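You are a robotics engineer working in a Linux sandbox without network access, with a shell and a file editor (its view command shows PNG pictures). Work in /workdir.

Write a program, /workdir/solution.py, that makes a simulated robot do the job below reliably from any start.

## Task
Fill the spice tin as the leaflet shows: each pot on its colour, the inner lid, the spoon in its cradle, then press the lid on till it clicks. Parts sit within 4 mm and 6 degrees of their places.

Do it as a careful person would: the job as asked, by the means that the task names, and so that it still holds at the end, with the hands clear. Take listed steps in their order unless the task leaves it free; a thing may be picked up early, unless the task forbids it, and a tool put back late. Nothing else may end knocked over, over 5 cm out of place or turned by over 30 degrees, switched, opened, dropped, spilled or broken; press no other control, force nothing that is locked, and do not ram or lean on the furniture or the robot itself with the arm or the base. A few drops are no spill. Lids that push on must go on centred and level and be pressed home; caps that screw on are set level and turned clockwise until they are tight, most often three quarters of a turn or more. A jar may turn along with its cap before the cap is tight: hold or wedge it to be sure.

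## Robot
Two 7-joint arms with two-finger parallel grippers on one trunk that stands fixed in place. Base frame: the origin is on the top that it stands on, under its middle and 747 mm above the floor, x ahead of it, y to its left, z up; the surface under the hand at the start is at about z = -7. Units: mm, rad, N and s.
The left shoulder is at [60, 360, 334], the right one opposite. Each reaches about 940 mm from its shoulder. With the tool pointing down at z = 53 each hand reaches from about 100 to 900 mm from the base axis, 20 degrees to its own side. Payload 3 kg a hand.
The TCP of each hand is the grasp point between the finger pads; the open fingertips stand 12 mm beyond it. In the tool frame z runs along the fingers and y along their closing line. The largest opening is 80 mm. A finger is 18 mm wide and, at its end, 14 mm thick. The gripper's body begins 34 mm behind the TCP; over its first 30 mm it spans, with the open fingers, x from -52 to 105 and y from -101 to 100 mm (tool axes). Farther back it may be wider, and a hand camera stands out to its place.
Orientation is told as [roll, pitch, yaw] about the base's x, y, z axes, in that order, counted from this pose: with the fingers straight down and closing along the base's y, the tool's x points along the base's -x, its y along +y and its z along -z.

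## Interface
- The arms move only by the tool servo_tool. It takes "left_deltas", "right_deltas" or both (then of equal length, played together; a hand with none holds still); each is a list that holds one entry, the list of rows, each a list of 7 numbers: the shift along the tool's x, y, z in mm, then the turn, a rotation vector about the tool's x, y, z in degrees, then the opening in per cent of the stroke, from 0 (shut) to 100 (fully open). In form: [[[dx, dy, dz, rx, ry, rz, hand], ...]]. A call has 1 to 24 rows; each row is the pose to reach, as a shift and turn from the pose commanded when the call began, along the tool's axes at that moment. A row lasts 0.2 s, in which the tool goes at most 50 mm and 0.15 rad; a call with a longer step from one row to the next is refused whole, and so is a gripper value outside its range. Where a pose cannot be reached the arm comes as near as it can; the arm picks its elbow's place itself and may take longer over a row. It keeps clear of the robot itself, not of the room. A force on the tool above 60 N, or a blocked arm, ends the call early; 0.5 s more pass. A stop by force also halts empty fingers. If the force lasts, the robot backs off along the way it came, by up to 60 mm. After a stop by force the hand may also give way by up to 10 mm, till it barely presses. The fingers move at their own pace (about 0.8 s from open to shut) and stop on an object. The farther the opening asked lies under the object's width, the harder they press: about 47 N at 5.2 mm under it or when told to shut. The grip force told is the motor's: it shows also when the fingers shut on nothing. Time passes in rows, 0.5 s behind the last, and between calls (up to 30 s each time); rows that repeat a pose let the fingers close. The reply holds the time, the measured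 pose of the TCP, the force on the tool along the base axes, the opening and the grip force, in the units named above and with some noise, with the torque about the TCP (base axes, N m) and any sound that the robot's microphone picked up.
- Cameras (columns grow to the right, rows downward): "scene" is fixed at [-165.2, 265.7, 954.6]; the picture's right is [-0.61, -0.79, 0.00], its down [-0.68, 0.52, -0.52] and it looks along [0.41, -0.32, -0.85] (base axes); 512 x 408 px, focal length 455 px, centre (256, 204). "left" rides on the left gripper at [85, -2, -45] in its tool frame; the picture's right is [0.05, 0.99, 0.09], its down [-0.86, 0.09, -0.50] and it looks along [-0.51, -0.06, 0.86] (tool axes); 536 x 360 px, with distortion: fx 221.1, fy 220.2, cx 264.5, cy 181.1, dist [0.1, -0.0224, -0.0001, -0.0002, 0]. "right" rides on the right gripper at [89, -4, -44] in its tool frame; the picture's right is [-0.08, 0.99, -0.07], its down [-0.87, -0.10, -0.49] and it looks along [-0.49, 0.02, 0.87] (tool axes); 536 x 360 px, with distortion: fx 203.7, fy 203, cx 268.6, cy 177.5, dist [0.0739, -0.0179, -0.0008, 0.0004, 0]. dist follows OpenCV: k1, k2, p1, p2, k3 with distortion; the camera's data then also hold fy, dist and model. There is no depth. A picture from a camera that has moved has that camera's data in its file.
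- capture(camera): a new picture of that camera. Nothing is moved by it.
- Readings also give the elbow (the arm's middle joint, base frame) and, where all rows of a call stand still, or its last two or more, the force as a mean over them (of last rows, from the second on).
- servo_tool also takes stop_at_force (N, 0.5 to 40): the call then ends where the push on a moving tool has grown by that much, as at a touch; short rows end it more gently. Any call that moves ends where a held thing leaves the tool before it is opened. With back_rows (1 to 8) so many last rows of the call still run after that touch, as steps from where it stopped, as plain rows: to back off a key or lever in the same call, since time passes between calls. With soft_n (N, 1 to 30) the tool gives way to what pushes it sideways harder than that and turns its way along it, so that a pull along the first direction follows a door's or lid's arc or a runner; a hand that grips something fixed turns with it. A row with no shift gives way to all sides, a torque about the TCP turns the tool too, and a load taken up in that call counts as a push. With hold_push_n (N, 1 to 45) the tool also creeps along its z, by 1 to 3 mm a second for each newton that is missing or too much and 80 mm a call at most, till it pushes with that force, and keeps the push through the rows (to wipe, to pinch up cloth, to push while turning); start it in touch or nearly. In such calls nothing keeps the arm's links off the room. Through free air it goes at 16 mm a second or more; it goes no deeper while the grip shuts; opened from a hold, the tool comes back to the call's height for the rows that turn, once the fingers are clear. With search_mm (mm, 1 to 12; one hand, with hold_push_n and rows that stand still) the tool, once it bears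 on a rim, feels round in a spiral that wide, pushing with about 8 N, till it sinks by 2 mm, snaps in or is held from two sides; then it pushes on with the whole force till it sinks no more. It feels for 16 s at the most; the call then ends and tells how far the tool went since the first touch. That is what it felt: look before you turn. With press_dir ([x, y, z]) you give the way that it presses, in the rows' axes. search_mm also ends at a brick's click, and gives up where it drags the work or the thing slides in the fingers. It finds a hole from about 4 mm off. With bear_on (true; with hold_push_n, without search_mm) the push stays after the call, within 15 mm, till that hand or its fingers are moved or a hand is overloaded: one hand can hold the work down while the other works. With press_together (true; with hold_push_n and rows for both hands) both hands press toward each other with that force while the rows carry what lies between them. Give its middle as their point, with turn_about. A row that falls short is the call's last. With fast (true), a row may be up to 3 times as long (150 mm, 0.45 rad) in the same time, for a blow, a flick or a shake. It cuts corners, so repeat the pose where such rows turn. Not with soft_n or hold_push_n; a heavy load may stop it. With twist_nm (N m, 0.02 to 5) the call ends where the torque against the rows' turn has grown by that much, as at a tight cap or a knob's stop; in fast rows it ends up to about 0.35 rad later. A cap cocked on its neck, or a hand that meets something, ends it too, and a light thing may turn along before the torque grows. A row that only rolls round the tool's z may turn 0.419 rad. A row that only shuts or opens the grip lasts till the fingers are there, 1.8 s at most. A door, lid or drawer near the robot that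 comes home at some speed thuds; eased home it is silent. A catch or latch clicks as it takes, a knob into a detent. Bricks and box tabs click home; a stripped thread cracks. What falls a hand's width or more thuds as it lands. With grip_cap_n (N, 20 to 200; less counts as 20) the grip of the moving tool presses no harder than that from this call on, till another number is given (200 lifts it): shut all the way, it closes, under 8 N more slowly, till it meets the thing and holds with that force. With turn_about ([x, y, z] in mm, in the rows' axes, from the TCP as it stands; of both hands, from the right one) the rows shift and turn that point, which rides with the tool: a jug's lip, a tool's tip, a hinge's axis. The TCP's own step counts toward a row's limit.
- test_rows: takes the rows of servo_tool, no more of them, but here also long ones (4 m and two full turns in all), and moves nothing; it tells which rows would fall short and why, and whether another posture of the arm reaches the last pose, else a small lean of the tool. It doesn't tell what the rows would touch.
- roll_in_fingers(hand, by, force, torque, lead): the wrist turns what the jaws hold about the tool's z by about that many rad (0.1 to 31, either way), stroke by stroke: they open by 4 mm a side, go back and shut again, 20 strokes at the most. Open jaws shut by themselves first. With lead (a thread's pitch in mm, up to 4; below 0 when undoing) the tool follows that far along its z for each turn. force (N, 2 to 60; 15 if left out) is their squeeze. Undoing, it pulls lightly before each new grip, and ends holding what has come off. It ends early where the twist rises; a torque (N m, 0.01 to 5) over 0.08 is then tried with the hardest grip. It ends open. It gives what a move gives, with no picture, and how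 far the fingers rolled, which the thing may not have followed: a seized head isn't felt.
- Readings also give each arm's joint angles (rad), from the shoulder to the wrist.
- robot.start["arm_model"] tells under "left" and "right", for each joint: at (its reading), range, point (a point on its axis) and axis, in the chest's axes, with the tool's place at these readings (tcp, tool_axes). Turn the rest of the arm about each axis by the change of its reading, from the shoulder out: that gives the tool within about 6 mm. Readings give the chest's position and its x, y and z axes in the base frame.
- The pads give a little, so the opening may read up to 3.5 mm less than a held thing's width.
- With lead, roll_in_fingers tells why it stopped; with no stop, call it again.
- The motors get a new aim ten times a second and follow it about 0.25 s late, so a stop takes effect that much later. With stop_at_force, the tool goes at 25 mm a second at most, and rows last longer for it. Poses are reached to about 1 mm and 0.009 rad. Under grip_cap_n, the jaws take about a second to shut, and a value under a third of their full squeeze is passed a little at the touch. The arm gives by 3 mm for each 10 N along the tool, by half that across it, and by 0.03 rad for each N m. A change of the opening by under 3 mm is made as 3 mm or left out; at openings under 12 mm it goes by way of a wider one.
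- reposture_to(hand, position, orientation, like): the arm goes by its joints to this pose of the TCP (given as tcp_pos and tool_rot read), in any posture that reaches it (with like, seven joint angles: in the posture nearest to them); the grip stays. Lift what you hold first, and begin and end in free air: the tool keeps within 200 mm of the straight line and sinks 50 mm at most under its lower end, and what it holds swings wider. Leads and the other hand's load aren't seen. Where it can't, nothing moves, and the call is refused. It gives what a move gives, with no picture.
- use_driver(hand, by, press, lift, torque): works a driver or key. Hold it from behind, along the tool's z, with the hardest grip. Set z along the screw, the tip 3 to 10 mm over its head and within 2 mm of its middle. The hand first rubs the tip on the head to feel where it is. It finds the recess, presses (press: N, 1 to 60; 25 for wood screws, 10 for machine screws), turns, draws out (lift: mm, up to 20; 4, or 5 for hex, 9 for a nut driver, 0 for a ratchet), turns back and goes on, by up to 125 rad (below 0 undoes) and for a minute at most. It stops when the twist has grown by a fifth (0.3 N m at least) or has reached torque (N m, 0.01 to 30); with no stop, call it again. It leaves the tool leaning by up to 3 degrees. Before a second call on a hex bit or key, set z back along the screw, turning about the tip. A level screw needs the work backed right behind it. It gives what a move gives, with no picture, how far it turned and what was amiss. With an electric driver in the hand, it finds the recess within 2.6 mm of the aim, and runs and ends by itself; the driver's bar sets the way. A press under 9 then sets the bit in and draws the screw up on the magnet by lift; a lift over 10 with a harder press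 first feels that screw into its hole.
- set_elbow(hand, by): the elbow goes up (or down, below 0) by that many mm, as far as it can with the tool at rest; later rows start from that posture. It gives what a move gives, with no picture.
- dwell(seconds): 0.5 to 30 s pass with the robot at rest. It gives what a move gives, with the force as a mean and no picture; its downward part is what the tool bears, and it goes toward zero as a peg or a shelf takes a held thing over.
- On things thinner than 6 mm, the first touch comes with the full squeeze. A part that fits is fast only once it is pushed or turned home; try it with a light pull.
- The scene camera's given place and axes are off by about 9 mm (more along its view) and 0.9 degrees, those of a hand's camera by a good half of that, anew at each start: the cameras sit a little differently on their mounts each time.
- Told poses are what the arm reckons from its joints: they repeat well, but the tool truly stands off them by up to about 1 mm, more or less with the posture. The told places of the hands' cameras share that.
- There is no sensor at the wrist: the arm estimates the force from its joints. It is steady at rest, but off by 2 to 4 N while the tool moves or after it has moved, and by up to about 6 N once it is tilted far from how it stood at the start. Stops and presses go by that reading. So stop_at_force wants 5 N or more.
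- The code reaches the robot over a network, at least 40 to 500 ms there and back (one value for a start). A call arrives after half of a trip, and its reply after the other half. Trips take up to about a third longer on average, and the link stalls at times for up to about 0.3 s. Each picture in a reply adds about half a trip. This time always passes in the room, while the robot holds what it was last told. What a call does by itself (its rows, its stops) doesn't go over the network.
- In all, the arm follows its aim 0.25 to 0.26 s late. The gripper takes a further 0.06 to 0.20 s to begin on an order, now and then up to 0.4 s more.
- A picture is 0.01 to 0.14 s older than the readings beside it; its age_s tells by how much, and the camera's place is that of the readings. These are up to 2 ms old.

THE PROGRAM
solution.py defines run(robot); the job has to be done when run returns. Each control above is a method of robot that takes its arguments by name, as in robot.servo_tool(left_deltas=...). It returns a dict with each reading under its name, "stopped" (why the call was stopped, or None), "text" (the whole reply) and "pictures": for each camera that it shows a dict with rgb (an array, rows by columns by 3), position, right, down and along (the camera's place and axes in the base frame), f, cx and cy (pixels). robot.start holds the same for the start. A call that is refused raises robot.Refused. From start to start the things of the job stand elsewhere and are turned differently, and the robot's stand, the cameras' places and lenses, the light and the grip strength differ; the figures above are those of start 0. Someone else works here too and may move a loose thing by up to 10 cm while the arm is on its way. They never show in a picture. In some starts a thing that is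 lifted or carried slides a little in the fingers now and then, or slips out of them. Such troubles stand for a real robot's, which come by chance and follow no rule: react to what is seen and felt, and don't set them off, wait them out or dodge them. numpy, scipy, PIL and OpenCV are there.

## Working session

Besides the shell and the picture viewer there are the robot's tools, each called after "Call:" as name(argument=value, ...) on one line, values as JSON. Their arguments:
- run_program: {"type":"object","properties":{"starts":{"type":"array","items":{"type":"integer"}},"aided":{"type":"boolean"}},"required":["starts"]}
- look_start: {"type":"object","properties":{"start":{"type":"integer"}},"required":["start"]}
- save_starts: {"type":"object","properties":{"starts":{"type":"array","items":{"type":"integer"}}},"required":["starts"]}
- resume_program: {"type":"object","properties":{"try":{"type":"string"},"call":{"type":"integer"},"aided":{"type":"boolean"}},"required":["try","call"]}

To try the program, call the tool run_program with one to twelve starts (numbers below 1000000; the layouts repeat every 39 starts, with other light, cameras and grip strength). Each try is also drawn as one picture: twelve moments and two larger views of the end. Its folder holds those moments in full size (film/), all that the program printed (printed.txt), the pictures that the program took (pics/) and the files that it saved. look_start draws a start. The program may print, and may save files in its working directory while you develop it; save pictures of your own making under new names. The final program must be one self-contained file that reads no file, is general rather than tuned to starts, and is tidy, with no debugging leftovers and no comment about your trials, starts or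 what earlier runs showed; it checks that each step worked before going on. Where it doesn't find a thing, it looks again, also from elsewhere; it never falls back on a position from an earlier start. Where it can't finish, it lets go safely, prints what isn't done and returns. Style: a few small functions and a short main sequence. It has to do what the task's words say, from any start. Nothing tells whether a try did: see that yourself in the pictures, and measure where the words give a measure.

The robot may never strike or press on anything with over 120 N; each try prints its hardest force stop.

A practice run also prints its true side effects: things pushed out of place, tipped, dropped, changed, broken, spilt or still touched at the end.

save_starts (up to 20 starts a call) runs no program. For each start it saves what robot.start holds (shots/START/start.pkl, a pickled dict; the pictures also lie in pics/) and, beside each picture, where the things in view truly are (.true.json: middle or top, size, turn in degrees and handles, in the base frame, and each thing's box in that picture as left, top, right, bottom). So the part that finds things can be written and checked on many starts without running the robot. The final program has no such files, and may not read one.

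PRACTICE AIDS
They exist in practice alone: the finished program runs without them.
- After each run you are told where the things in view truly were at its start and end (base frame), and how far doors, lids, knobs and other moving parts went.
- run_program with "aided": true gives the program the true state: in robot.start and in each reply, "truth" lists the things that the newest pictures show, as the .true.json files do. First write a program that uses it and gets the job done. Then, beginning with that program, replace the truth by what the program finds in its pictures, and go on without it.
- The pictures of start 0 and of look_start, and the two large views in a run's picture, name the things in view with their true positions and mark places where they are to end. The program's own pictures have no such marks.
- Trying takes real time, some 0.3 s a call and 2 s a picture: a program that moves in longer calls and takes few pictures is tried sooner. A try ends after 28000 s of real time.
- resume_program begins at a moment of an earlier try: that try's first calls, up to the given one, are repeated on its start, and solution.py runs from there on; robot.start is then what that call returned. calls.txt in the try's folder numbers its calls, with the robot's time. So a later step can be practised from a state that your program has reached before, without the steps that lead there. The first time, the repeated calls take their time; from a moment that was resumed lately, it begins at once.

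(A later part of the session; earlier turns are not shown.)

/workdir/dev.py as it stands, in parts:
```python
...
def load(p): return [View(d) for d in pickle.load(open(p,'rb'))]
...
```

Call:
run_program(starts=[163,160,193,170,157,165,175,181], aided=true)

```text
start 163: the program ran to its end; ended at 652 s after 408 calls; force stops 0; side effects: none; picture: runs/032_start163/film.png
truly, at the start (base frame, mm): yellow spice pot middle [207.0, 209.0, 34.0], turned 124.0 degrees; red spice pot middle [361.0, 97.0, 34.0], turned 25.0 degrees; green spice pot middle [312.0, 288.0, 22.0], turned 147.0 degrees; black spice pot middle [474.0, 60.0, 34.0], turned 138.0 degrees; blue spice pot middle [439.0, -83.0, 34.0], turned -58.0 degrees; orange spice pot middle [215.0, 101.0, 34.0], turned 14.0 degrees; purple spice pot middle [460.0, 288.0, 22.0], turned 40.0 degrees; flat inner lid middle [353.0, -307.0, 16.0], turned 127.0 degrees; brass spice spoon middle [194.0, -290.0, 17.0], turned -94.0 degrees; spice tin lid middle [224.0, -594.0, 27.0], turned 134.0 degrees; leaflet middle [593.0, -197.0, 127.0], turned -94.0 degrees
truly, at the end (base frame, mm): flat inner lid middle [286.0, -101.0, 78.0], turned -94.0 degrees; brass spice spoon middle [237.0, -97.0, 79.0], turned -94.0 degrees; spice tin lid middle [286.0, -102.0, 96.0], turned -157.0 degrees; steel spice tin middle [286.0, -102.0, 45.0], turned -94.0 degrees; white prep board middle [309.0, -177.0, 4.0], turned -94.0 degrees; white spoon middle [567.0, 808.0, 4.0], turned -75.0 degrees; wooden tasting tray middle [576.0, 818.0, 4.0], turned -90.0 degrees; leaflet middle [593.0, -197.0, 127.0], turned -94.0 degrees; blue ramekin middle [670.0, 813.0, 19.0], turned -94.0 degrees
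Done: the tin is filled and its lid has clicked home.

start 160: the program ran to its end; ended at 790 s after 532 calls; force stops 0; side effects: none; picture: runs/032_start160/film.png
truly, at the start (base frame, mm): yellow spice pot middle [346.0, 306.0, 20.0], turned 33.0 degrees; red spice pot middle [209.0, 146.0, 31.0], turned -100.0 degrees; green spice pot middle [450.0, 294.0, 20.0], turned -6.0 degrees; black spice pot middle [294.0, 197.0, 31.0], turned 114.0 degrees; blue spice pot middle [527.0, 176.0, 31.0], turned 56.0 degrees; orange spice pot middle [343.0, 131.0, 31.0], turned 105.0 degrees; purple spice pot middle [401.0, 202.0, 31.0], turned -11.0 degrees; flat inner lid middle [399.0, -309.0, 12.0], turned -47.0 degrees; brass spice spoon middle [210.0, -290.0, 13.0], turned -95.0 degrees; spice tin lid middle [189.0, -564.0, 23.0], turned -178.0 degrees; leaflet middle [619.0, -202.0, 124.0], turned -95.0 degrees; steel spice tin middle [312.0, -98.0, 42.0], turned -95.0 degrees; white prep board middle [335.0, -177.0, 0.0], turned -95.0 degrees
truly, at the end (base frame, mm): flat inner lid middle [310.0, -98.0, 77.0], turned -95.0 degrees; brass spice spoon middle [259.0, -92.0, 78.0], turned -95.0 degrees; spice tin lid middle [311.0, -98.0, 95.0], turned -100.0 degrees; steel spice tin middle [311.0, -98.0, 42.0], turned -95.0 degrees; white prep board middle [335.0, -177.0, 0.0], turned -95.0 degrees; leaflet middle [619.0, -202.0, 124.0], turned -95.0 degrees; wooden tasting tray middle [646.0, 818.0, 0.0], turned -97.0 degrees; white spoon middle [636.0, 809.0, 0.0], turned -82.0 degrees
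Done: the tin is filled and its lid has clicked home.

start 193: the program ran to its end; ended at 585 s after 401 calls; force stops 0; side effects: none; picture: runs/032_start193/film.png
truly, at the start (base frame, mm): yellow spice pot middle [347.0, 346.0, 20.0], turned 7.0 degrees; red spice pot middle [324.0, 87.0, 31.0], turned -62.0 degrees; green spice pot middle [467.0, -43.0, 31.0], turned -180.0 degrees; black spice pot middle [191.0, 129.0, 31.0], turned -139.0 degrees; blue spice pot middle [221.0, 207.0, 31.0], turned -12.0 degrees; orange spice pot middle [424.0, 249.0, 31.0], turned 15.0 degrees; purple spice pot middle [357.0, 195.0, 31.0], turned -12.0 degrees; flat inner lid middle [438.0, -265.0, 13.0], turned -115.0 degrees; brass spice spoon middle [230.0, -272.0, 12.0], turned -67.0 degrees; spice tin lid middle [266.0, -545.0, 23.0], turned 152.0 degrees; leaflet middle [633.0, -206.0, 126.0], turned -83.0 degrees; white prep board middle [346.0, -138.0, 2.0], turned -84.0 degrees; steel spice tin middle [310.0, -66.0, 42.0], turned -84.0 degrees
truly, at the end (base frame, mm): flat inner lid middle [310.0, -68.0, 75.0], turned -84.0 degrees; brass spice spoon middle [260.0, -71.0, 75.0], turned -84.0 degrees; spice tin lid middle [310.0, -66.0, 92.0], turned -154.0 degrees; steel spice tin middle [310.0, -66.0, 42.0], turned -84.0 degrees; white prep board middle [346.0, -138.0, 2.0], turned -84.0 degrees; wooden tasting tray middle [437.0, 843.0, 2.0], turned -83.0 degrees; leaflet middle [633.0, -206.0, 126.0], turned -83.0 degrees
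Done: the tin is filled and its lid has clicked home.

start 170: the program ran to its end; ended at 541 s after 405 calls; force stops 0; side effects: none; picture: runs/032_start170/film.png
truly, at the start (base frame, mm): yellow spice pot middle [486.0, -8.0, 38.0], turned -170.0 degrees; green spice pot middle [267.0, 302.0, 38.0], turned -72.0 degrees; black spice pot middle [383.0, 358.0, 26.0], turned 119.0 degrees; blue spice pot middle [414.0, 190.0, 38.0], turned -154.0 degrees; orange spice pot middle [159.0, 186.0, 38.0], turned -90.0 degrees; purple spice pot middle [419.0, 272.0, 38.0], turned 92.0 degrees; flat inner lid middle [437.0, -258.0, 20.0], turned 10.0 degrees; brass spice spoon middle [261.0, -250.0, 22.0], turned -83.0 degrees; spice tin lid middle [326.0, -469.0, 33.0], turned -32.0 degrees; leaflet middle [644.0, -80.0, 132.0], turned -84.0 degrees
truly, at the end (base frame, mm): flat inner lid middle [318.0, -38.0, 80.0], turned -84.0 degrees; brass spice spoon middle [270.0, -44.0, 81.0], turned -85.0 degrees; spice tin lid middle [319.0, -38.0, 97.0], turned -16.0 degrees; steel spice tin middle [319.0, -38.0, 48.0], turned -83.0 degrees; white prep board middle [357.0, -112.0, 9.0], turned -83.0 degrees; wooden tasting tray middle [431.0, 858.0, 9.0], turned -84.0 degrees; leaflet middle [644.0, -80.0, 132.0], turned -84.0 degrees
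Done: the tin is filled and its lid has clicked home.

start 157: the program ran to its end; ended at 725 s after 456 calls; force stops 0; side effects: none; picture: runs/032_start157/film.png
truly, at the start (base frame, mm): yellow spice pot middle [274.0, 180.0, 28.0], turned -112.0 degrees; red spice pot middle [468.0, 125.0, 28.0], turned -164.0 degrees; green spice pot middle [172.0, 235.0, 28.0], turned -84.0 degrees; black spice pot middle [296.0, 309.0, 17.0], turned -14.0 degrees; blue spice pot middle [410.0, 326.0, 17.0], turned -75.0 degrees; orange spice pot middle [256.0, 114.0, 28.0], turned -155.0 degrees; purple spice pot middle [465.0, 21.0, 28.0], turned 56.0 degrees; flat inner lid middle [396.0, -262.0, 12.0], turned -13.0 degrees; brass spice spoon middle [216.0, -268.0, 13.0], turned -90.0 degrees; spice tin lid middle [276.0, -489.0, 24.0], turned -178.0 degrees; leaflet middle [612.0, -151.0, 124.0], turned -89.0 degrees
truly, at the end (base frame, mm): yellow spice pot middle [352.0, -99.0, 32.0], turned -105.0 degrees; red spice pot middle [352.0, -38.0, 32.0], turned 71.0 degrees; orange spice pot middle [299.0, -131.0, 32.0], turned -151.0 degrees; purple spice pot middle [298.0, -69.0, 32.0], turned 37.0 degrees; flat inner lid middle [297.0, -67.0, 70.0], turned -89.0 degrees; brass spice spoon middle [249.0, -68.0, 71.0], turned -89.0 degrees; spice tin lid middle [298.0, -68.0, 86.0], turned -120.0 degrees; steel spice tin middle [298.0, -68.0, 39.0], turned -90.0 degrees; white prep board middle [328.0, -144.0, 0.0], turned -90.0 degrees; white spoon middle [533.0, 841.0, 1.0], turned -78.0 degrees; wooden tasting tray middle [544.0, 850.0, 1.0], turned -93.0 degrees; leaflet middle [612.0, -151.0, 124.0], turned -89.0 degrees
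Done: the tin is filled and its lid has clicked home.

start 165: the program ran to its end; ended at 570 s after 394 calls; force stops 0; side effects: none; picture: runs/032_start165/film.png
truly, at the start (base frame, mm): yellow spice pot middle [403.0, 262.0, 34.0], turned 6.0 degrees; red spice pot middle [357.0, 180.0, 34.0], turned 102.0 degrees; green spice pot middle [432.0, 374.0, 23.0], turned -82.0 degrees; black spice pot middle [276.0, 270.0, 34.0], turned -16.0 degrees; blue spice pot middle [503.0, 200.0, 34.0], turned -159.0 degrees; orange spice pot middle [253.0, 176.0, 34.0], turned 160.0 degrees; purple spice pot middle [299.0, 364.0, 23.0], turned -39.0 degrees; flat inner lid middle [424.0, -246.0, 18.0], turned -132.0 degrees; spice tin lid middle [292.0, -430.0, 30.0], turned 148.0 degrees; leaflet middle [639.0, -114.0, 130.0], turned -89.0 degrees; steel spice tin middle [331.0, -28.0, 44.0], turned -90.0 degrees; white prep board middle [360.0, -104.0, 6.0], turned -90.0 degrees
truly, at the end (base frame, mm): spice tin lid middle [331.0, -24.0, 91.0], turned 149.0 degrees; steel spice tin middle [331.0, -24.0, 44.0], turned -90.0 degrees; white prep board middle [360.0, -104.0, 6.0], turned -90.0 degrees; green t-shirt middle [425.0, -770.0, 0.0], its own corners (two of the hem, then the upper outer ends) [[275.0, -975.0, -1.0], [576.0, -974.0, 0.0], [655.0, -668.0, 0.0], [195.0, -669.0, 0.0]], the middle of its top edge [425.0, -589.0, -1.0], 100% lying open; leaflet middle [639.0, -114.0, 130.0], turned -89.0 degrees
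Done: the tin is filled and its lid has clicked home.

start 175: the program ran to its end; ended at 579 s after 369 calls; force stops 0; side effects: none; picture: runs/032_start175/film.png
truly, at the start (base frame, mm): yellow spice pot middle [338.0, 269.0, 26.0], turned -74.0 degrees; red spice pot middle [173.0, 135.0, 26.0], turned 31.0 degrees; green spice pot middle [441.0, 183.0, 26.0], turned -104.0 degrees; black spice pot middle [445.0, 288.0, 26.0], turned 13.0 degrees; blue spice pot middle [341.0, 344.0, 15.0], turned -86.0 degrees; orange spice pot middle [476.0, 1.0, 26.0], turned 158.0 degrees; purple spice pot middle [265.0, 215.0, 26.0], turned -76.0 degrees; flat inner lid middle [407.0, -234.0, 10.0], turned 165.0 degrees; brass spice spoon middle [255.0, -251.0, 12.0], turned -57.0 degrees; spice tin lid middle [256.0, -485.0, 20.0], turned -177.0 degrees; leaflet middle [640.0, -90.0, 123.0], turned -85.0 degrees; white prep board middle [356.0, -115.0, -1.0], turned -85.0 degrees; steel spice tin middle [320.0, -39.0, 36.0], turned -85.0 degrees
truly, at the end (base frame, mm): flat inner lid middle [320.0, -41.0, 66.0], turned -84.0 degrees; brass spice spoon middle [275.0, -45.0, 67.0], turned -85.0 degrees; spice tin lid middle [320.0, -39.0, 82.0], turned -115.0 degrees; steel spice tin middle [320.0, -39.0, 36.0], turned -85.0 degrees; white prep board middle [356.0, -115.0, -1.0], turned -85.0 degrees; wooden tasting tray middle [482.0, 875.0, 1.0], turned -85.0 degrees; leaflet middle [640.0, -90.0, 123.0], turned -85.0 degrees
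Done: the tin is filled and its lid has clicked home.

start 181: the program ran to its end; ended at 562 s after 364 calls; force stops 0; side effects: none; picture: runs/032_start181/film.png
truly, at the start (base frame, mm): yellow spice pot middle [432.0, 124.0, 31.0], turned 33.0 degrees; red spice pot middle [415.0, 214.0, 31.0], turned -30.0 degrees; green spice pot middle [262.0, 215.0, 31.0], turned 172.0 degrees; black spice pot middle [508.0, 168.0, 31.0], turned -164.0 degrees; blue spice pot middle [477.0, 316.0, 20.0], turned -86.0 degrees; orange spice pot middle [204.0, 119.0, 31.0], turned 28.0 degrees; purple spice pot middle [362.0, 321.0, 20.0], turned -46.0 degrees; flat inner lid middle [431.0, -265.0, 15.0], turned -7.0 degrees; brass spice spoon middle [244.0, -265.0, 17.0], turned -92.0 degrees; spice tin lid middle [248.0, -521.0, 25.0], turned 5.0 degrees; leaflet middle [646.0, -133.0, 127.0], turned -90.0 degrees
truly, at the end (base frame, mm): flat inner lid middle [334.0, -69.0, 71.0], turned -92.0 degrees; brass spice spoon middle [289.0, -69.0, 72.0], turned -93.0 degrees; spice tin lid middle [333.0, -68.0, 87.0], turned 65.0 degrees; steel spice tin middle [333.0, -68.0, 41.0], turned -92.0 degrees; white prep board middle [360.0, -145.0, 4.0], turned -92.0 degrees; wooden tasting tray middle [610.0, 790.0, 4.0], turned -95.0 degrees; leaflet middle [646.0, -133.0, 127.0], turned -90.0 degrees
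Done: the tin is filled and its lid has clicked home.
```

```bash
cd /workdir && ./lg.py 032 | cut -c1-700; python3 tmp/fin.py 032
```

```text
== 032_start157
 s0.979/sc0.84 s0.978/sc0.84 | 93 pur: L | 162 red: L | 199 yel: L | 238 ora: L | 276 gre: R | 323 blu: R | 362 bla: R SLIP <SEEK #52 T black e1 tilt0/0> - R | 460 inn: R {#64 inner ok sc0.41 mm0.14 e51.5 dt0} !!477.5 way to inner lid has changed!! <SEEK #69 T inner e1 tilt0/0> - R SLIP <SEEK #77 T inner e1 tilt0/0> - R =2.0/0.6
609 spo: R {#85 spoon ok sc0.40 mm0.21 e1.6 dt0} {#86 spoon ok sc0.43 mm0.20 e1.5 dt0} dz4.8 =2.3/0.6
662 lid: R (heard: snap) END 725.0 cpu 94.9
== 032_start160
 s1.082/sc0.85 s1.082/sc0.87 | 85 pur: L SLIP <SEEK #22 T purple e1 tilt0/0> L | 185 red: R | 227 yel: R SLIP <SEEK #39 T yellow e1 tilt0/0> - R SLIP <SEEK #46 T yellow e1 tilt0/0> - R | 353 ora: R | 389 gre: R | 426 blu: R | 466 bla: R | 512 inn: R SLIP <SEEK #82 T inner e0 tilt25/25> R | 605 spo: left STOPOVER spo [433.1 132.3 2.3] c37 {#91 spoon held LOST sc0.14 mm-1.00 e13.1 dt6} {#93 spoon LOST sc0.46 mm-1.00 e13.7 dt0} <SEEK #96 T spoon e1 tilt0/0> L dz3.6
723 lid: R (heard: snap) END 789.4 cpu 113.
== 032_start163
 s1.045/sc0.81 s1.043/sc0.76 [lid c[ 222.4 -594.1 22.7] yaw-1.6 tilt4.1 ERR [-1.6 -0.1 -4.3] ttilt 4 (57.2s)]
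91 pur: L | 161 red: L | 199 yel: R | 245 ora: R | 283 gre: R | 321 blu: R | 359 bla: R | 409 inn: R | 453 spo: left STOPOVER spo [402.4 132.3 6. ] c37 {#61 spoon ok sc0.57 mm0.07 e1.0 dt4} {#63 spoon held LOST sc0.13 mm-1.00 e14.3 dt6} - <SEEK #68 T spoon e0 tilt0/0> L {#71 tin ok sc0.41 mm0.25 e0.9 dt0} dz1.6 {#73 tin ok sc0.44 mm0.25 e1.0 dt0}
582 lid: R (heard: snap) END 652.3 cpu 92.7
== 032_start165
 s0.961/sc0.84 s0.960/sc0.88 | 85 pur: L | 154 red: L - !!165.9 way to red pot has changed!! <SEEK #28 T red e1 tilt0/0> L | 220 yel: L | 257 ora: L | 291 gre: L | 327 blu: L | 363 bla: R | 417 inn: R | 455 spo: L dz2.3 | 510 lid: L dz2.7 (heard: snap) =2.0/0.0 =3.2/0.0 END 569.8 cpu 85.9
== 032_start170
 s1.006/sc0.87 s1.005/sc0.87 | 77 pur: L | 140 red: R t1 t3 !!155.3 right arm can't move red pot!! <SEEK #26 T red e0 tilt17/17> - R t1 t2 | 214 yel: R | 252 ora: R | 285 gre: R | 317 blu: R | 350 bla: R | 394 inn: R | 431 spo: L dz2.2 | 481 lid: R (heard: snap) END 541.0 cpu 84.3
== 032_start175
 s0.937/sc0.82 s0.937/sc0.83 | 96 pur: L | 163 red: L | 200 yel: L | 239 ora: L | 274 gre: L | 313 blu: L {#46 blue ok sc0.70 mm0.59 e0.8 dt0} | 354 bla: L =2.0/0.0 | 408 inn: L | 451 spo: L dz3.2 | 502 lid: R (heard: snap) END 578.7 cpu 79.8
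== 032_start181
 s0.946/sc0.84 s0.946/sc0.87 | 92 pur: L | 162 red: L | 199 yel: L | 236 ora: L | 273 gre: L | 311 blu: L | 350 bla: L | 401 inn: L | 442 spo: L dz3.8 =2.1/1.4 =2.1/0.3 =0.9/3.2 | 493 lid: R (heard: snap) END 562.3 cpu 81.7
== 032_start193
 s1.025/sc0.85 s1.023/sc0.82 | 89 pur: L | 152 red: L | 184 yel: L | 221 ora: L | 256 gre: L | 291 blu: R | 335 bla: R | 380 inn: R | 417 spo: left STOPOVER spo [383.1 183. 3.8] c35 {#61 spoon ok sc0.76 mm0.18 e3.1 dt5} {#62 spoon ok sc0.73 mm0.19 e3.1 dt5} {#63 spoon held LOST sc0.41 mm-1.00 e3.9 dt6} dz1.6 L dz2.8
521 lid: R (heard: snap) END 584.5 cpu 94.3
start157 1.0 1.4 0.3 1.1 1.4 1.1 0.3 inner 1.4/1/t0 spoon [ 0.2 -1.1] vs tin [-0. -2.]/0/t0
start160 1.4 0.4 0.4 0.8 0.4 1.4 0.2 inner 1.0/0/t0 spoon [-1.5  0.6] vs tin [-1.4 -0.4]/0/t0
start163 1.0 0.4 0.2 0.6 1.2 1.0 1.1 inner 1.0/0/t0 spoon [-0.6  0.9] vs tin [-1.6  0.8]/0/t0
start165 1.0 1.5 1.6 1.5 0.9 0.5 0.9 inner 1.0/-2/t0 spoon [0.6 0.1] vs tin [-0.   0.1]/1/t0
start170 0.0 0.3 1.0 1.1 1.2 1.3 inner 1.0/-1/t0 spoon [ 0.9 -0.1] vs tin [-0.  -1.1]/-1/t0 1.3
start175 1.4 1.2 0.2 0.7 0.8 1.1 1.0 inner 2.0/1/t0 spoon [-0.7 -0.2] vs tin [ 2.1 -0.4]/-1/t0
start181 1.4 1.1 1.1 0.2 1.5 0.8 1.3 inner 1.4/0/t0 spoon [1.6 0.4] vs tin [2.5 1.5]/-1/t0
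start193 1.0 1.5 0.8 0.5 1.5 0.5 1.0 inner 2.0/0/t0 spoon [-2.2 -0.9] vs tin [-0.3 -1.1]/0/t0
```

```bash
cd /workdir && md5sum solution.py && wc -l solution.py && tail -20 solution.py && ls runs | tail -5
```

```text
1ecfeaf598c4410055360caa366b4350  solution.py
1310 solution.py
    for part in layer:
        bench.seated.remove(part)
        put_in(bench, part, unsure=not (track(bench, part, *views[:-1]) and is_seated(bench, part)))


def run(robot):
    bench = Bench(robot)
    try:
        find_everything(bench)
        *pots, inner_lid, spoon, lid = bench.parts
        for layer in (pots, [inner_lid, spoon], [lid]):
            put_in_layer(bench, layer)
        print("Done: the tin is filled and its lid has clicked home.")
    except (Trouble, robot.Refused) as trouble:
        left = ", ".join(part.name for part in bench.parts if part not in bench.seated)
        print(f"Stopped: {trouble}. Not put in: {left or 'all parts'}.")
        with suppress(Trouble, robot.Refused):
            back_off(bench)
    with suppress(Trouble, robot.Refused):
        bench.arm.rise(HIGH)
032_start165
032_start170
032_start175
032_start181
032_start193
```

Call:
run_program(starts=[1000,1001,1002,1003,1004,1005,1006,1007,1008,1009,1010,1011])

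```text
start 1000: the program ran to its end; ended at 613 s after 389 calls; force stops 0; side effects: none; picture: runs/033_start1000/film.png
truly, at the start (base frame, mm): yellow spice pot middle [432.0, 124.0, 31.0], turned 33.0 degrees; red spice pot middle [415.0, 214.0, 31.0], turned -30.0 degrees; green spice pot middle [262.0, 215.0, 31.0], turned 172.0 degrees; black spice pot middle [508.0, 168.0, 31.0], turned -164.0 degrees; blue spice pot middle [477.0, 316.0, 20.0], turned -86.0 degrees; orange spice pot middle [204.0, 119.0, 31.0], turned 28.0 degrees; purple spice pot middle [362.0, 321.0, 20.0], turned -46.0 degrees; flat inner lid middle [431.0, -265.0, 15.0], turned -7.0 degrees; brass spice spoon middle [244.0, -265.0, 17.0], turned -92.0 degrees; spice tin lid middle [248.0, -521.0, 25.0], turned 5.0 degrees; leaflet middle [646.0, -133.0, 127.0], turned -90.0 degrees; steel spice tin middle [333.0, -68.0, 41.0], turned -92.0 degrees; white prep board middle [360.0, -145.0, 4.0], turned -92.0 degrees
truly, at the end (base frame, mm): flat inner lid middle [333.0, -68.0, 71.0], turned -92.0 degrees; brass spice spoon middle [289.0, -67.0, 72.0], turned -91.0 degrees; spice tin lid middle [333.0, -68.0, 87.0], turned 70.0 degrees; steel spice tin middle [333.0, -68.0, 41.0], turned -92.0 degrees; white prep board middle [360.0, -145.0, 4.0], turned -92.0 degrees; wooden tasting tray middle [610.0, 790.0, 4.0], turned -95.0 degrees; leaflet middle [646.0, -133.0, 127.0], turned -90.0 degrees
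Done: the tin is filled and its lid has clicked home.

start 1001: the program ran to its end; ended at 549 s after 374 calls; force stops 0; side effects: none; picture: runs/033_start1001/film.png
truly, at the start (base frame, mm): yellow spice pot middle [248.0, 263.0, 35.0], turned 151.0 degrees; red spice pot middle [126.0, 126.0, 29.0], turned 5.0 degrees; green spice pot middle [404.0, 247.0, 35.0], turned -119.0 degrees; black spice pot middle [188.0, 226.0, 35.0], turned -166.0 degrees; blue spice pot middle [370.0, 331.0, 23.0], turned -174.0 degrees; orange spice pot middle [435.0, 3.0, 35.0], turned 3.0 degrees; purple spice pot middle [270.0, 95.0, 35.0], turned 62.0 degrees; flat inner lid middle [442.0, -259.0, 17.0], turned 89.0 degrees; brass spice spoon middle [250.0, -275.0, 19.0], turned -84.0 degrees; spice tin lid middle [282.0, -541.0, 27.0], turned 4.0 degrees; leaflet middle [628.0, -110.0, 129.0], turned -84.0 degrees; steel spice tin middle [309.0, -69.0, 45.0], turned -84.0 degrees; white prep board middle [345.0, -141.0, 6.0], turned -84.0 degrees
truly, at the end (base frame, mm): flat inner lid middle [309.0, -70.0, 78.0], turned -85.0 degrees; brass spice spoon middle [260.0, -73.0, 79.0], turned -85.0 degrees; spice tin lid middle [309.0, -69.0, 95.0], turned 38.0 degrees; steel spice tin middle [309.0, -69.0, 45.0], turned -84.0 degrees; white prep board middle [345.0, -141.0, 6.0], turned -84.0 degrees; white spoon middle [442.0, 818.0, 6.0], turned -55.0 degrees; wooden tasting tray middle [448.0, 830.0, 6.0], turned -70.0 degrees; leaflet middle [628.0, -110.0, 129.0], turned -84.0 degrees; blue ramekin middle [530.0, 899.0, 22.0], turned -84.0 degrees
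Done: the tin is filled and its lid has clicked home.

start 1002: the program ran to its end; ended at 729 s after 452 calls; force stops 0; side effects: none; picture: runs/033_start1002/film.png
truly, at the start (base frame, mm): yellow spice pot middle [236.0, 731.0, 34.0], turned -42.0 degrees; red spice pot middle [411.0, 572.0, 34.0], turned 106.0 degrees; green spice pot middle [449.0, 658.0, 34.0], turned 114.0 degrees; black spice pot middle [319.0, 817.0, 23.0], turned 178.0 degrees; blue spice pot middle [228.0, 611.0, 34.0], turned 103.0 degrees; orange spice pot middle [439.0, 755.0, 34.0], turned 120.0 degrees; purple spice pot middle [352.0, 687.0, 34.0], turned 80.0 degrees; flat inner lid middle [418.0, 227.0, 16.0], turned 73.0 degrees; brass spice spoon middle [222.0, 221.0, 17.0], turned -91.0 degrees; spice tin lid middle [238.0, -32.0, 28.0], turned 26.0 degrees; steel spice tin middle [306.0, 429.0, 45.0], turned -91.0 degrees; leaflet middle [620.0, 346.0, 128.0], turned -91.0 degrees; white prep board middle [335.0, 349.0, 4.0], turned -91.0 degrees
truly, at the end (base frame, mm): spice tin lid middle [306.0, 429.0, 97.0], turned 95.0 degrees; steel spice tin middle [306.0, 429.0, 45.0], turned -91.0 degrees; white prep board middle [335.0, 349.0, 4.0], turned -91.0 degrees; green t-shirt middle [394.0, -317.0, -2.0], its own corners (two of the hem, then the upper outer ends) [[241.0, -520.0, -3.0], [542.0, -523.0, -2.0], [625.0, -218.0, -2.0], [164.0, -213.0, -2.0]], the middle of its top edge [395.0, -136.0, -3.0], 100% lying open; leaflet middle [620.0, 346.0, 128.0], turned -91.0 degrees
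Done: the tin is filled and its lid has clicked home.

start 1003: the program ran to its end; ended at 670 s after 501 calls; force stops 0; side effects: none; picture: runs/033_start1003/film.png
truly, at the start (base frame, mm): yellow spice pot middle [522.0, 328.0, 22.0], turned 44.0 degrees; red spice pot middle [263.0, 128.0, 27.0], turned -136.0 degrees; green spice pot middle [459.0, 206.0, 27.0], turned 53.0 degrees; black spice pot middle [390.0, 327.0, 23.0], turned -75.0 degrees; blue spice pot middle [389.0, 166.0, 27.0], turned 86.0 degrees; orange spice pot middle [188.0, 246.0, 24.0], turned -10.0 degrees; purple spice pot middle [482.0, 11.0, 27.0], turned -73.0 degrees; flat inner lid middle [455.0, -235.0, 11.0], turned 79.0 degrees; brass spice spoon middle [253.0, -247.0, 13.0], turned 90.0 degrees; spice tin lid middle [311.0, -417.0, 23.0], turned 33.0 degrees; leaflet middle [657.0, -76.0, 123.0], turned -91.0 degrees; white prep board middle [366.0, -120.0, -1.0], turned -90.0 degrees
truly, at the end (base frame, mm): spice tin lid middle [337.0, -41.0, 85.0], turned 28.0 degrees; white prep board middle [366.0, -120.0, -1.0], turned -90.0 degrees; green t-shirt middle [428.0, -786.0, -8.0], its own corners (two of the hem, then the upper outer ends) [[276.0, -990.0, -8.0], [577.0, -991.0, -7.0], [659.0, -686.0, -7.0], [198.0, -684.0, -7.0]], the middle of its top edge [429.0, -606.0, -8.0], 100% lying open; leaflet middle [657.0, -76.0, 123.0], turned -91.0 degrees
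Done: the tin is filled and its lid has clicked home.

start 1004: the program ran to its end; ended at 514 s after 393 calls; force stops 0; side effects: none; picture: runs/033_start1004/film.png
truly, at the start (base frame, mm): yellow spice pot middle [454.0, 589.0, 25.0], turned -71.0 degrees; red spice pot middle [476.0, 341.0, 36.0], turned -19.0 degrees; green spice pot middle [443.0, 470.0, 36.0], turned 102.0 degrees; black spice pot middle [351.0, 517.0, 36.0], turned 19.0 degrees; blue spice pot middle [445.0, 401.0, 36.0], turned -53.0 degrees; orange spice pot middle [173.0, 496.0, 31.0], turned -65.0 degrees; purple spice pot middle [228.0, 364.0, 36.0], turned -30.0 degrees; flat inner lid middle [430.0, -3.0, 19.0], turned 95.0 degrees; spice tin lid middle [278.0, -184.0, 32.0], turned 139.0 degrees; leaflet middle [644.0, 93.0, 131.0], turned -90.0 degrees; steel spice tin middle [332.0, 190.0, 47.0], turned -90.0 degrees; white prep board middle [362.0, 115.0, 7.0], turned -90.0 degrees
truly, at the end (base frame, mm): spice tin lid middle [332.0, 191.0, 96.0], turned 135.0 degrees; steel spice tin middle [332.0, 190.0, 47.0], turned -90.0 degrees; white prep board middle [362.0, 115.0, 7.0], turned -90.0 degrees; green t-shirt middle [425.0, -551.0, 0.0], its own corners (two of the hem, then the upper outer ends) [[274.0, -755.0, 0.0], [575.0, -756.0, 1.0], [655.0, -450.0, 1.0], [195.0, -449.0, 1.0]], the middle of its top edge [425.0, -370.0, 0.0], 100% lying open; leaflet middle [644.0, 93.0, 131.0], turned -90.0 degrees
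Done: the tin is filled and its lid has clicked home.

start 1005: the program ran to its end; ended at 525 s after 371 calls; force stops 0; side effects: none; picture: runs/033_start1005/film.png
truly, at the start (base frame, mm): yellow spice pot middle [354.0, 90.0, 37.0], turned -157.0 degrees; red spice pot middle [460.0, 37.0, 37.0], turned 72.0 degrees; green spice pot middle [468.0, 285.0, 37.0], turned 69.0 degrees; blue spice pot middle [364.0, 234.0, 37.0], turned 167.0 degrees; purple spice pot middle [345.0, 338.0, 25.0], turned -168.0 degrees; flat inner lid middle [427.0, -286.0, 20.0], turned -119.0 degrees; brass spice spoon middle [254.0, -262.0, 22.0], turned -88.0 degrees; spice tin lid middle [312.0, -479.0, 32.0], turned -127.0 degrees; leaflet middle [637.0, -127.0, 132.0], turned -86.0 degrees; steel spice tin middle [327.0, -51.0, 47.0], turned -88.0 degrees; white prep board middle [357.0, -130.0, 9.0], turned -88.0 degrees
truly, at the end (base frame, mm): flat inner lid middle [324.0, -51.0, 77.0], turned -89.0 degrees; brass spice spoon middle [278.0, -52.0, 78.0], turned -89.0 degrees; spice tin lid middle [326.0, -52.0, 93.0], turned -100.0 degrees; steel spice tin middle [326.0, -52.0, 47.0], turned -88.0 degrees; white prep board middle [357.0, -130.0, 9.0], turned -88.0 degrees; leaflet middle [637.0, -127.0, 132.0], turned -86.0 degrees; wooden tasting tray middle [515.0, 898.0, 10.0], turned -87.0 degrees
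Done: the tin is filled and its lid has clicked home.

start 1006: the program ran to its end; ended at 607 s after 439 calls; force stops 0; side effects: none; picture: runs/033_start1006/film.png
truly, at the start (base frame, mm): yellow spice pot middle [443.0, 633.0, 30.0], turned 36.0 degrees; red spice pot middle [254.0, 515.0, 36.0], turned -168.0 degrees; green spice pot middle [397.0, 490.0, 36.0], turned 95.0 degrees; black spice pot middle [330.0, 643.0, 24.0], turned -165.0 degrees; blue spice pot middle [464.0, 263.0, 36.0], turned -37.0 degrees; orange spice pot middle [136.0, 529.0, 30.0], turned 72.0 degrees; purple spice pot middle [309.0, 398.0, 36.0], turned -160.0 degrees; flat inner lid middle [392.0, 72.0, 19.0], turned -177.0 degrees; spice tin lid middle [170.0, -114.0, 29.0], turned -175.0 degrees; leaflet middle [622.0, 203.0, 131.0], turned -86.0 degrees; white prep board middle [338.0, 186.0, 8.0], turned -86.0 degrees; steel spice tin middle [306.0, 260.0, 46.0], turned -86.0 degrees
truly, at the end (base frame, mm): spice tin lid middle [305.0, 260.0, 93.0], turned -162.0 degrees; steel spice tin middle [305.0, 260.0, 46.0], turned -86.0 degrees; white prep board middle [338.0, 186.0, 8.0], turned -86.0 degrees; green t-shirt middle [444.0, -474.0, 1.0], its own corners (two of the hem, then the upper outer ends) [[306.0, -688.0, 0.0], [607.0, -669.0, 1.0], [668.0, -359.0, 2.0], [208.0, -387.0, 2.0]], the middle of its top edge [433.0, -294.0, 0.0], 100% lying open; leaflet middle [622.0, 203.0, 131.0], turned -86.0 degrees
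Done: the tin is filled and its lid has clicked home.

start 1007: the program ran to its end; ended at 541 s after 428 calls; force stops 0; side effects: none; picture: runs/033_start1007/film.png
truly, at the start (base frame, mm): yellow spice pot middle [421.0, 335.0, 18.0], turned -30.0 degrees; red spice pot middle [312.0, 179.0, 29.0], turned 17.0 degrees; green spice pot middle [439.0, 233.0, 29.0], turned -106.0 degrees; blue spice pot middle [213.0, 72.0, 29.0], turned 42.0 degrees; purple spice pot middle [451.0, -66.0, 29.0], turned -46.0 degrees; flat inner lid middle [407.0, -247.0, 13.0], turned 163.0 degrees; brass spice spoon middle [221.0, -273.0, 15.0], turned -87.0 degrees; spice tin lid middle [308.0, -457.0, 25.0], turned 31.0 degrees; leaflet middle [617.0, -162.0, 125.0], turned -88.0 degrees; white prep board middle [325.0, -146.0, 2.0], turned -87.0 degrees
truly, at the end (base frame, mm): yellow spice pot middle [345.0, -101.0, 33.0], turned -26.0 degrees; red spice pot middle [343.0, -40.0, 33.0], turned -56.0 degrees; purple spice pot middle [292.0, -73.0, 33.0], turned -71.0 degrees; flat inner lid middle [294.0, -73.0, 70.0], turned -88.0 degrees; brass spice spoon middle [247.0, -75.0, 70.0], turned -86.0 degrees; spice tin lid middle [293.0, -73.0, 85.0], turned 77.0 degrees; steel spice tin middle [293.0, -73.0, 39.0], turned -87.0 degrees; white prep board middle [325.0, -146.0, 2.0], turned -87.0 degrees; wooden tasting tray middle [493.0, 804.0, 3.0], turned -82.0 degrees; leaflet middle [617.0, -162.0, 125.0], turned -88.0 degrees
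Done: the tin is filled and its lid has clicked home.

start 1008: the program ran to its end; ended at 509 s after 367 calls; force stops 0; side effects: none; picture: runs/033_start1008/film.png
truly, at the start (base frame, mm): yellow spice pot middle [437.0, 162.0, 33.0], turned 150.0 degrees; red spice pot middle [163.0, 145.0, 27.0], turned 66.0 degrees; green spice pot middle [357.0, 243.0, 33.0], turned 71.0 degrees; black spice pot middle [213.0, 286.0, 33.0], turned -75.0 degrees; blue spice pot middle [465.0, 76.0, 33.0], turned -154.0 degrees; orange spice pot middle [421.0, 274.0, 33.0], turned -171.0 degrees; purple spice pot middle [368.0, 141.0, 33.0], turned 143.0 degrees; flat inner lid middle [444.0, -255.0, 16.0], turned 64.0 degrees; brass spice spoon middle [243.0, -251.0, 18.0], turned -119.0 degrees; leaflet middle [644.0, -122.0, 128.0], turned -90.0 degrees; white prep board middle [360.0, -124.0, 4.0], turned -90.0 degrees; steel spice tin middle [330.0, -49.0, 44.0], turned -90.0 degrees
truly, at the end (base frame, mm): purple spice pot middle [330.0, -50.0, 37.0], turned 145.0 degrees; flat inner lid middle [330.0, -49.0, 76.0], turned -91.0 degrees; spice tin lid middle [330.0, -49.0, 93.0], turned -21.0 degrees; steel spice tin middle [330.0, -49.0, 44.0], turned -90.0 degrees; white prep board middle [360.0, -124.0, 4.0], turned -90.0 degrees; wooden tasting tray middle [563.0, 861.0, 5.0], turned -99.0 degrees; leaflet middle [644.0, -122.0, 128.0], turned -90.0 degrees
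Done: the tin is filled and its lid has clicked home.

start 1009: the program ran to its end; ended at 529 s after 353 calls; force stops 0; side effects: none; picture: runs/033_start1009/film.png
truly, at the start (base frame, mm): yellow spice pot middle [361.0, 738.0, 20.0], turned -2.0 degrees; red spice pot middle [395.0, 508.0, 32.0], turned -58.0 degrees; green spice pot middle [429.0, 587.0, 32.0], turned -162.0 degrees; black spice pot middle [237.0, 670.0, 32.0], turned 25.0 degrees; blue spice pot middle [543.0, 712.0, 20.0], turned -119.0 degrees; orange spice pot middle [342.0, 633.0, 32.0], turned 173.0 degrees; purple spice pot middle [244.0, 548.0, 32.0], turned -96.0 degrees; flat inner lid middle [439.0, 123.0, 15.0], turned -130.0 degrees; brass spice spoon middle [260.0, 143.0, 16.0], turned -92.0 degrees; spice tin lid middle [249.0, -120.0, 24.0], turned -37.0 degrees; steel spice tin middle [350.0, 342.0, 43.0], turned -92.0 degrees; leaflet middle [668.0, 259.0, 126.0], turned -92.0 degrees; white prep board middle [376.0, 264.0, 3.0], turned -92.0 degrees
truly, at the end (base frame, mm): spice tin lid middle [350.0, 342.0, 92.0], turned 5.0 degrees; steel spice tin middle [350.0, 342.0, 43.0], turned -92.0 degrees; white prep board middle [376.0, 264.0, 3.0], turned -92.0 degrees; green t-shirt middle [417.0, -403.0, -4.0], its own corners (two of the hem, then the upper outer ends) [[259.0, -602.0, -5.0], [560.0, -613.0, -4.0], [651.0, -310.0, -4.0], [190.0, -294.0, -4.0]], the middle of its top edge [423.0, -223.0, -5.0], 100% lying open; leaflet middle [668.0, 259.0, 126.0], turned -92.0 degrees
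Done: the tin is filled and its lid has clicked home.

start 1010: the program ran to its end; ended at 547 s after 417 calls; force stops 0; side effects: none; picture: runs/033_start1010/film.png
truly, at the start (base frame, mm): yellow spice pot middle [429.0, 369.0, 34.0], turned -5.0 degrees; red spice pot middle [135.0, 506.0, 29.0], turned 70.0 degrees; green spice pot middle [329.0, 748.0, 23.0], turned 133.0 degrees; black spice pot middle [293.0, 612.0, 34.0], turned -57.0 degrees; blue spice pot middle [175.0, 651.0, 34.0], turned 174.0 degrees; orange spice pot middle [358.0, 543.0, 34.0], turned -36.0 degrees; purple spice pot middle [439.0, 630.0, 34.0], turned -146.0 degrees; flat inner lid middle [398.0, 135.0, 18.0], turned -168.0 degrees; brass spice spoon middle [217.0, 150.0, 19.0], turned 104.0 degrees; spice tin lid middle [211.0, -100.0, 27.0], turned 109.0 degrees; leaflet middle [609.0, 294.0, 130.0], turned -87.0 degrees; steel spice tin middle [295.0, 349.0, 44.0], turned -89.0 degrees; white prep board middle [325.0, 274.0, 7.0], turned -89.0 degrees
truly, at the end (base frame, mm): spice tin lid middle [294.0, 349.0, 90.0], turned 116.0 degrees; steel spice tin middle [294.0, 349.0, 44.0], turned -89.0 degrees; white prep board middle [325.0, 274.0, 7.0], turned -89.0 degrees; green t-shirt middle [403.0, -390.0, 0.0], its own corners (two of the hem, then the upper outer ends) [[256.0, -597.0, -1.0], [557.0, -591.0, 0.0], [631.0, -284.0, 1.0], [171.0, -293.0, 1.0]], the middle of its top edge [399.0, -209.0, -1.0], 100% lying open; leaflet middle [609.0, 294.0, 130.0], turned -87.0 degrees
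Done: the tin is filled and its lid has clicked home.

start 1011: the program ran to its end; ended at 591 s after 397 calls; force stops 0; side effects: none; picture: runs/033_start1011/film.png
truly, at the start (base frame, mm): yellow spice pot middle [192.0, 262.0, 28.0], turned 105.0 degrees; red spice pot middle [284.0, 87.0, 28.0], turned 35.0 degrees; green spice pot middle [392.0, 187.0, 28.0], turned -13.0 degrees; black spice pot middle [335.0, 325.0, 16.0], turned 95.0 degrees; blue spice pot middle [444.0, -12.0, 28.0], turned -86.0 degrees; orange spice pot middle [432.0, 272.0, 28.0], turned 81.0 degrees; purple spice pot middle [197.0, 144.0, 28.0], turned 51.0 degrees; flat inner lid middle [425.0, -244.0, 12.0], turned 115.0 degrees; brass spice spoon middle [238.0, -264.0, 14.0], turned 97.0 degrees; spice tin lid middle [270.0, -500.0, 23.0], turned -176.0 degrees; leaflet middle [634.0, -180.0, 124.0], turned -87.0 degrees; white prep board middle [343.0, -139.0, 1.0], turned -88.0 degrees; steel spice tin middle [312.0, -66.0, 38.0], turned -88.0 degrees
truly, at the end (base frame, mm): flat inner lid middle [312.0, -66.0, 68.0], turned -88.0 degrees; brass spice spoon middle [267.0, -66.0, 69.0], turned -89.0 degrees; spice tin lid middle [312.0, -66.0, 84.0], turned -105.0 degrees; steel spice tin middle [312.0, -66.0, 38.0], turned -88.0 degrees; white prep board middle [343.0, -139.0, 1.0], turned -88.0 degrees; leaflet middle [634.0, -180.0, 124.0], turned -87.0 degrees
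Done: the tin is filled and its lid has clicked home.
```

View /workdir/runs/033_start1003/film.png

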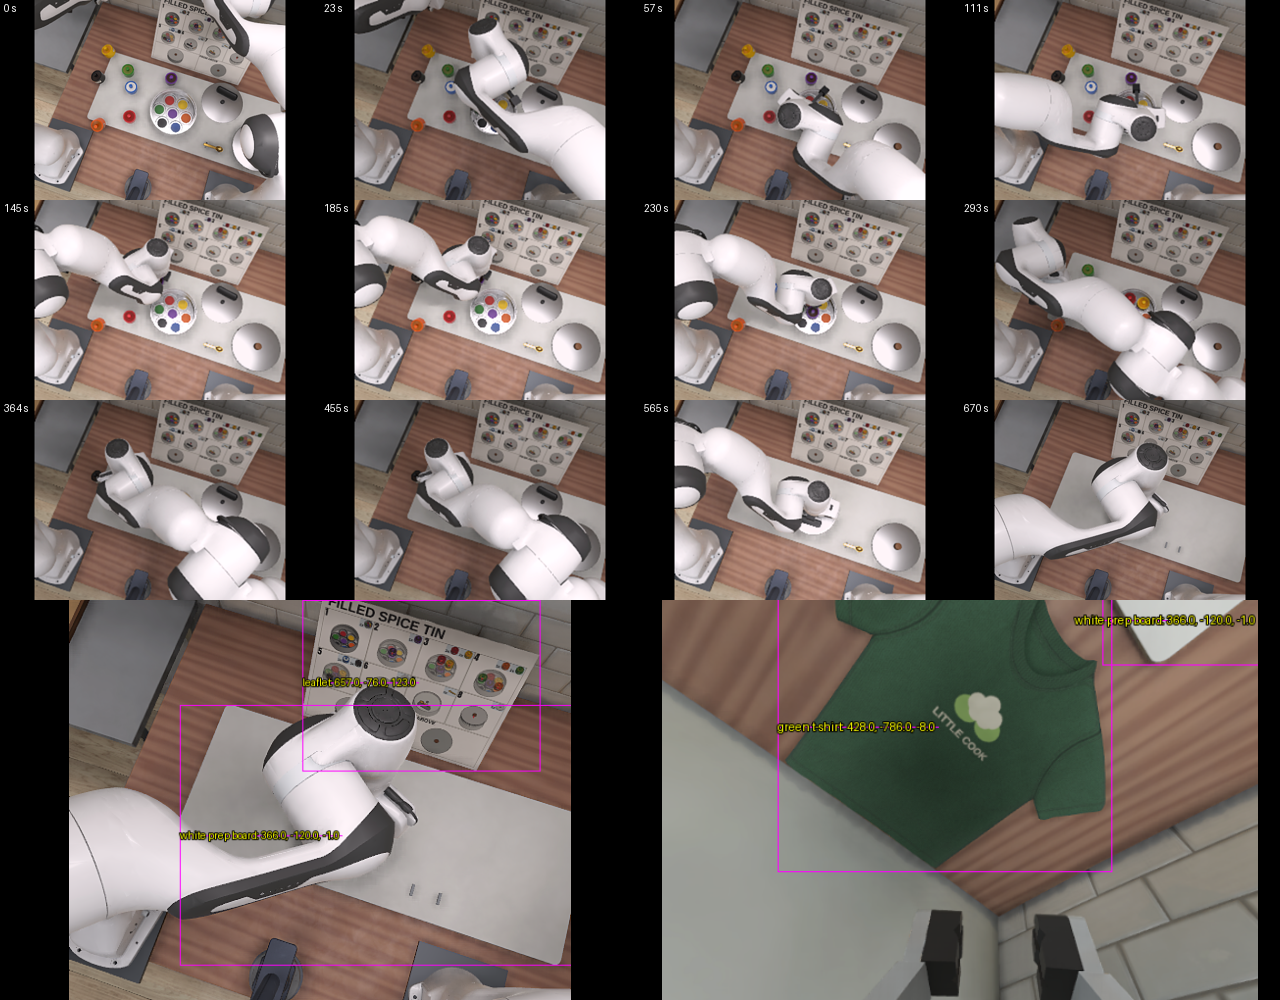

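```bash
cd /workdir && ls runs/033_start1003 runs/033_start1003/film; ls runs/033_start1003/pics | head -8; ls runs/033_start1003/pics | wc -l; head -c 1500 runs/033_start1003/calls.txt; echo; tail -12 runs/033_start1003/calls.txt | cut -c1-250; cat runs/033_start1003/pics/$(ls runs/033_start1003/pics | grep json | tail -1) | head -c 800
```

```text
runs/033_start1003:
calls.txt
film
film.png
pics
printed.txt
solution.py

runs/033_start1003/film:
00_0s.png
01_23s.png
02_57s.png
03_111s.png
04_145s.png
05_185s.png
06_230s.png
07_293s.png
08_364s.png
09_455s.png
10_565s.png
11_670s.png
000_left.json
000_left.png
000_right.json
000_right.png
000_scene.json
000_scene.png
007_left.json
007_left.png
222
1 0.1 s test_rows
2 0.9 s servo_tool
3 3.0 s reposture_to
4 3.1 s test_rows
5 5.1 s servo_tool
6 5.2 s capture
7 5.4 s test_rows
8 7.3 s servo_tool
9 7.4 s capture
10 7.6 s test_rows
11 10.6 s servo_tool
12 10.7 s capture
13 11.1 s test_rows
14 11.9 s servo_tool
15 14.2 s reposture_to
16 15.8 s reposture_to
17 15.9 s test_rows
18 17.8 s servo_tool
19 17.9 s capture
20 18.2 s test_rows
21 20.1 s servo_tool
22 20.2 s capture
23 20.4 s test_rows
24 23.4 s servo_tool
25 23.6 s capture
26 33.1 s reposture_to
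27 33.2 s test_rows
28 37.4 s servo_tool
29 37.5 s capture
30 37.8 s test_rows
31 40.8 s servo_tool
32 40.9 s capture
33 41.1 s test_rows
34 44.1 s servo_tool
35 44.2 s capture
36 44.4 s test_rows
37 49.6 s servo_tool
38 49.7 s capture
39 49.9 s test_rows
40 53.7 s servo_tool
41 53.8 s capture
42 54.0 s test_rows
43 57.0 s servo_tool
44 57.2 s capture
45 57.3 s test_rows
46 58.9 s servo_tool
47 62.3 s reposture_to
48 64.8 s reposture_to
49 65.0 s test_rows
50 66.8 s servo_tool
51 66.9 s capture
52 67.1 s test_rows
53 70.1 s servo_tool
54 70.3 s capture
55 70.5 s test_rows
56 74.5 s servo_tool
57 74.6 s capture
58 74.8 s test_rows
59 77.8 s servo_tool
60 77.9 s capture
61 78.1 s test_rows
62 81.1 s servo_tool
63 81.2 s capture
64 111.4 s test_rows
65 111.5 s test_rows
66 115.8 s servo_tool
67 115.8 s capture
68 116.2 s test_rows
69 116.3 s test_rows
70 118.2 s servo_tool
71 121.1 s servo_tool
72 121.2 s capture
73 122.5 s servo_tool
74 122.6 s capture
75 122.8 s test_rows
76 12
489 658.3 s capture
490 658.6 s test_rows
491 661.6 s servo_tool
492 661.8 s capture
493 661.9 s test_rows
494 665.0 s servo_tool
495 665.0 s capture
496 665.2 s test_rows
497 668.2 s servo_tool
498 668.4 s capture
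499 668.8 s test_rows
500 670.0 s servo_tool
{"position": [251.2, -5.8, 244.9], "right": [0.5133, 0.8571, 0.0437], "down": [0.7342, -0.465, 0.4947], "along": [0.4443, -0.2218, -0.8679], "f": 213.7, "cx": 271.9, "cy": 172.9, "fy": 213.3, "dist": [0.0893, -0.0303, 0.0012, 0.0003, 0], "model": "radial", "age_s": 0.112}
```

```bash
cd /workdir && cat > tmp/sheet.py <<'EOF'
"""contact sheet: the layer checks (pots, spoon, lid) of each try, from the program's own pictures"""
import sys,glob,json,os,cv2,numpy as np
def shots(run):
    for f in sorted(glob.glob(run+'/pics/*.json'),key=lambda f:int(os.path.basename(f).split('_')[0])):
        if 'scene' in f or 'true' in f: continue
        d=json.load(open(f)); d['n']=int(os.path.basename(f).split('_')[0]); d['png']=f[:-4]+'png'; yield d
def meet(ds):
    A=np.zeros((3,3));b=np.zeros(3)
    for d in ds:
        u=np.array(d['along']);P=np.eye(3)-np.outer(u,u);A+=P;b+=P@d['position']
    return np.linalg.lstsq(A,b,rcond=None)[0]
def plan(d,c,z,half=125,px=250):
    g=np.linspace(half,-half,px); X,Y=np.meshgrid(g,g,indexing='ij')
    P=np.dstack([c[0]+X,c[1]+Y,np.full_like(X,z)])-d['position']
    R=np.array([d['right'],d['down'],d['along']]); K=np.array([[d['f'],0,d['cx']],[0,d['fy'],d['cy']],[0,0,1]])
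    uv=cv2.projectPoints((P@R.T).reshape(-1,3),np.zeros(3),np.zeros(3),K,np.array(d['dist'],float))[0].reshape(px,px,2)
    return cv2.remap(cv2.imread(d['png']),uv.astype(np.float32),None,cv2.INTER_CUBIC)
rows=[]
for run in sorted(glob.glob('runs/%s_*'%sys.argv[1])):
    S=list(shots(run)); last=S[-3:]
    c=np.mean([np.array(d['position'])+230*np.array(d['along']) for d in last],0)
    ok=[np.linalg.norm(np.array(d['position'])+230*np.array(d['along'])-c)<32 for d in S]
    T=[k for k in range(22,len(S)-2) if all(ok[k:k+3]) and not(k+3<len(S) and ok[k+3])]
    print(run,len(S),[S[k]['n'] for k in T])
    ims=[plan(S[k+1],c,c[2]+z) for k,z in zip(T[-3:],(10,25,40))]
    ims=[np.zeros((250,250,3),np.uint8)]*(3-len(ims))+ims
    im=np.hstack(ims); cv2.putText(im,run.split('start')[1],(2,14),0,0.5,(0,0,255),1); rows.append(im)
rows+=[0*rows[0]]*(len(rows)%2)
cv2.imwrite('tmp/sheet_%s.png'%sys.argv[1],np.vstack([np.hstack(rows[k:k+2]) for k in range(0,len(rows),2)]))
EOF
python3 tmp/sheet.py 033
```

```text
runs/033_start1000 87 [308, 377, 424]
runs/033_start1001 80 [285, 406]
runs/033_start1002 97 [345, 446, 489]
runs/033_start1003 110 [421, 490, 535]
runs/033_start1004 84 [315, 383, 425]
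runs/033_start1005 80 [283, 356, 403]
runs/033_start1006 96 [363, 431, 472]
runs/033_start1007 97 [312, 419, 461]
runs/033_start1008 80 [285, 355, 398]
runs/033_start1009 78 [272, 341, 383]
runs/033_start1010 88 [302, 402, 448]
runs/033_start1011 87 [307, 430]
```

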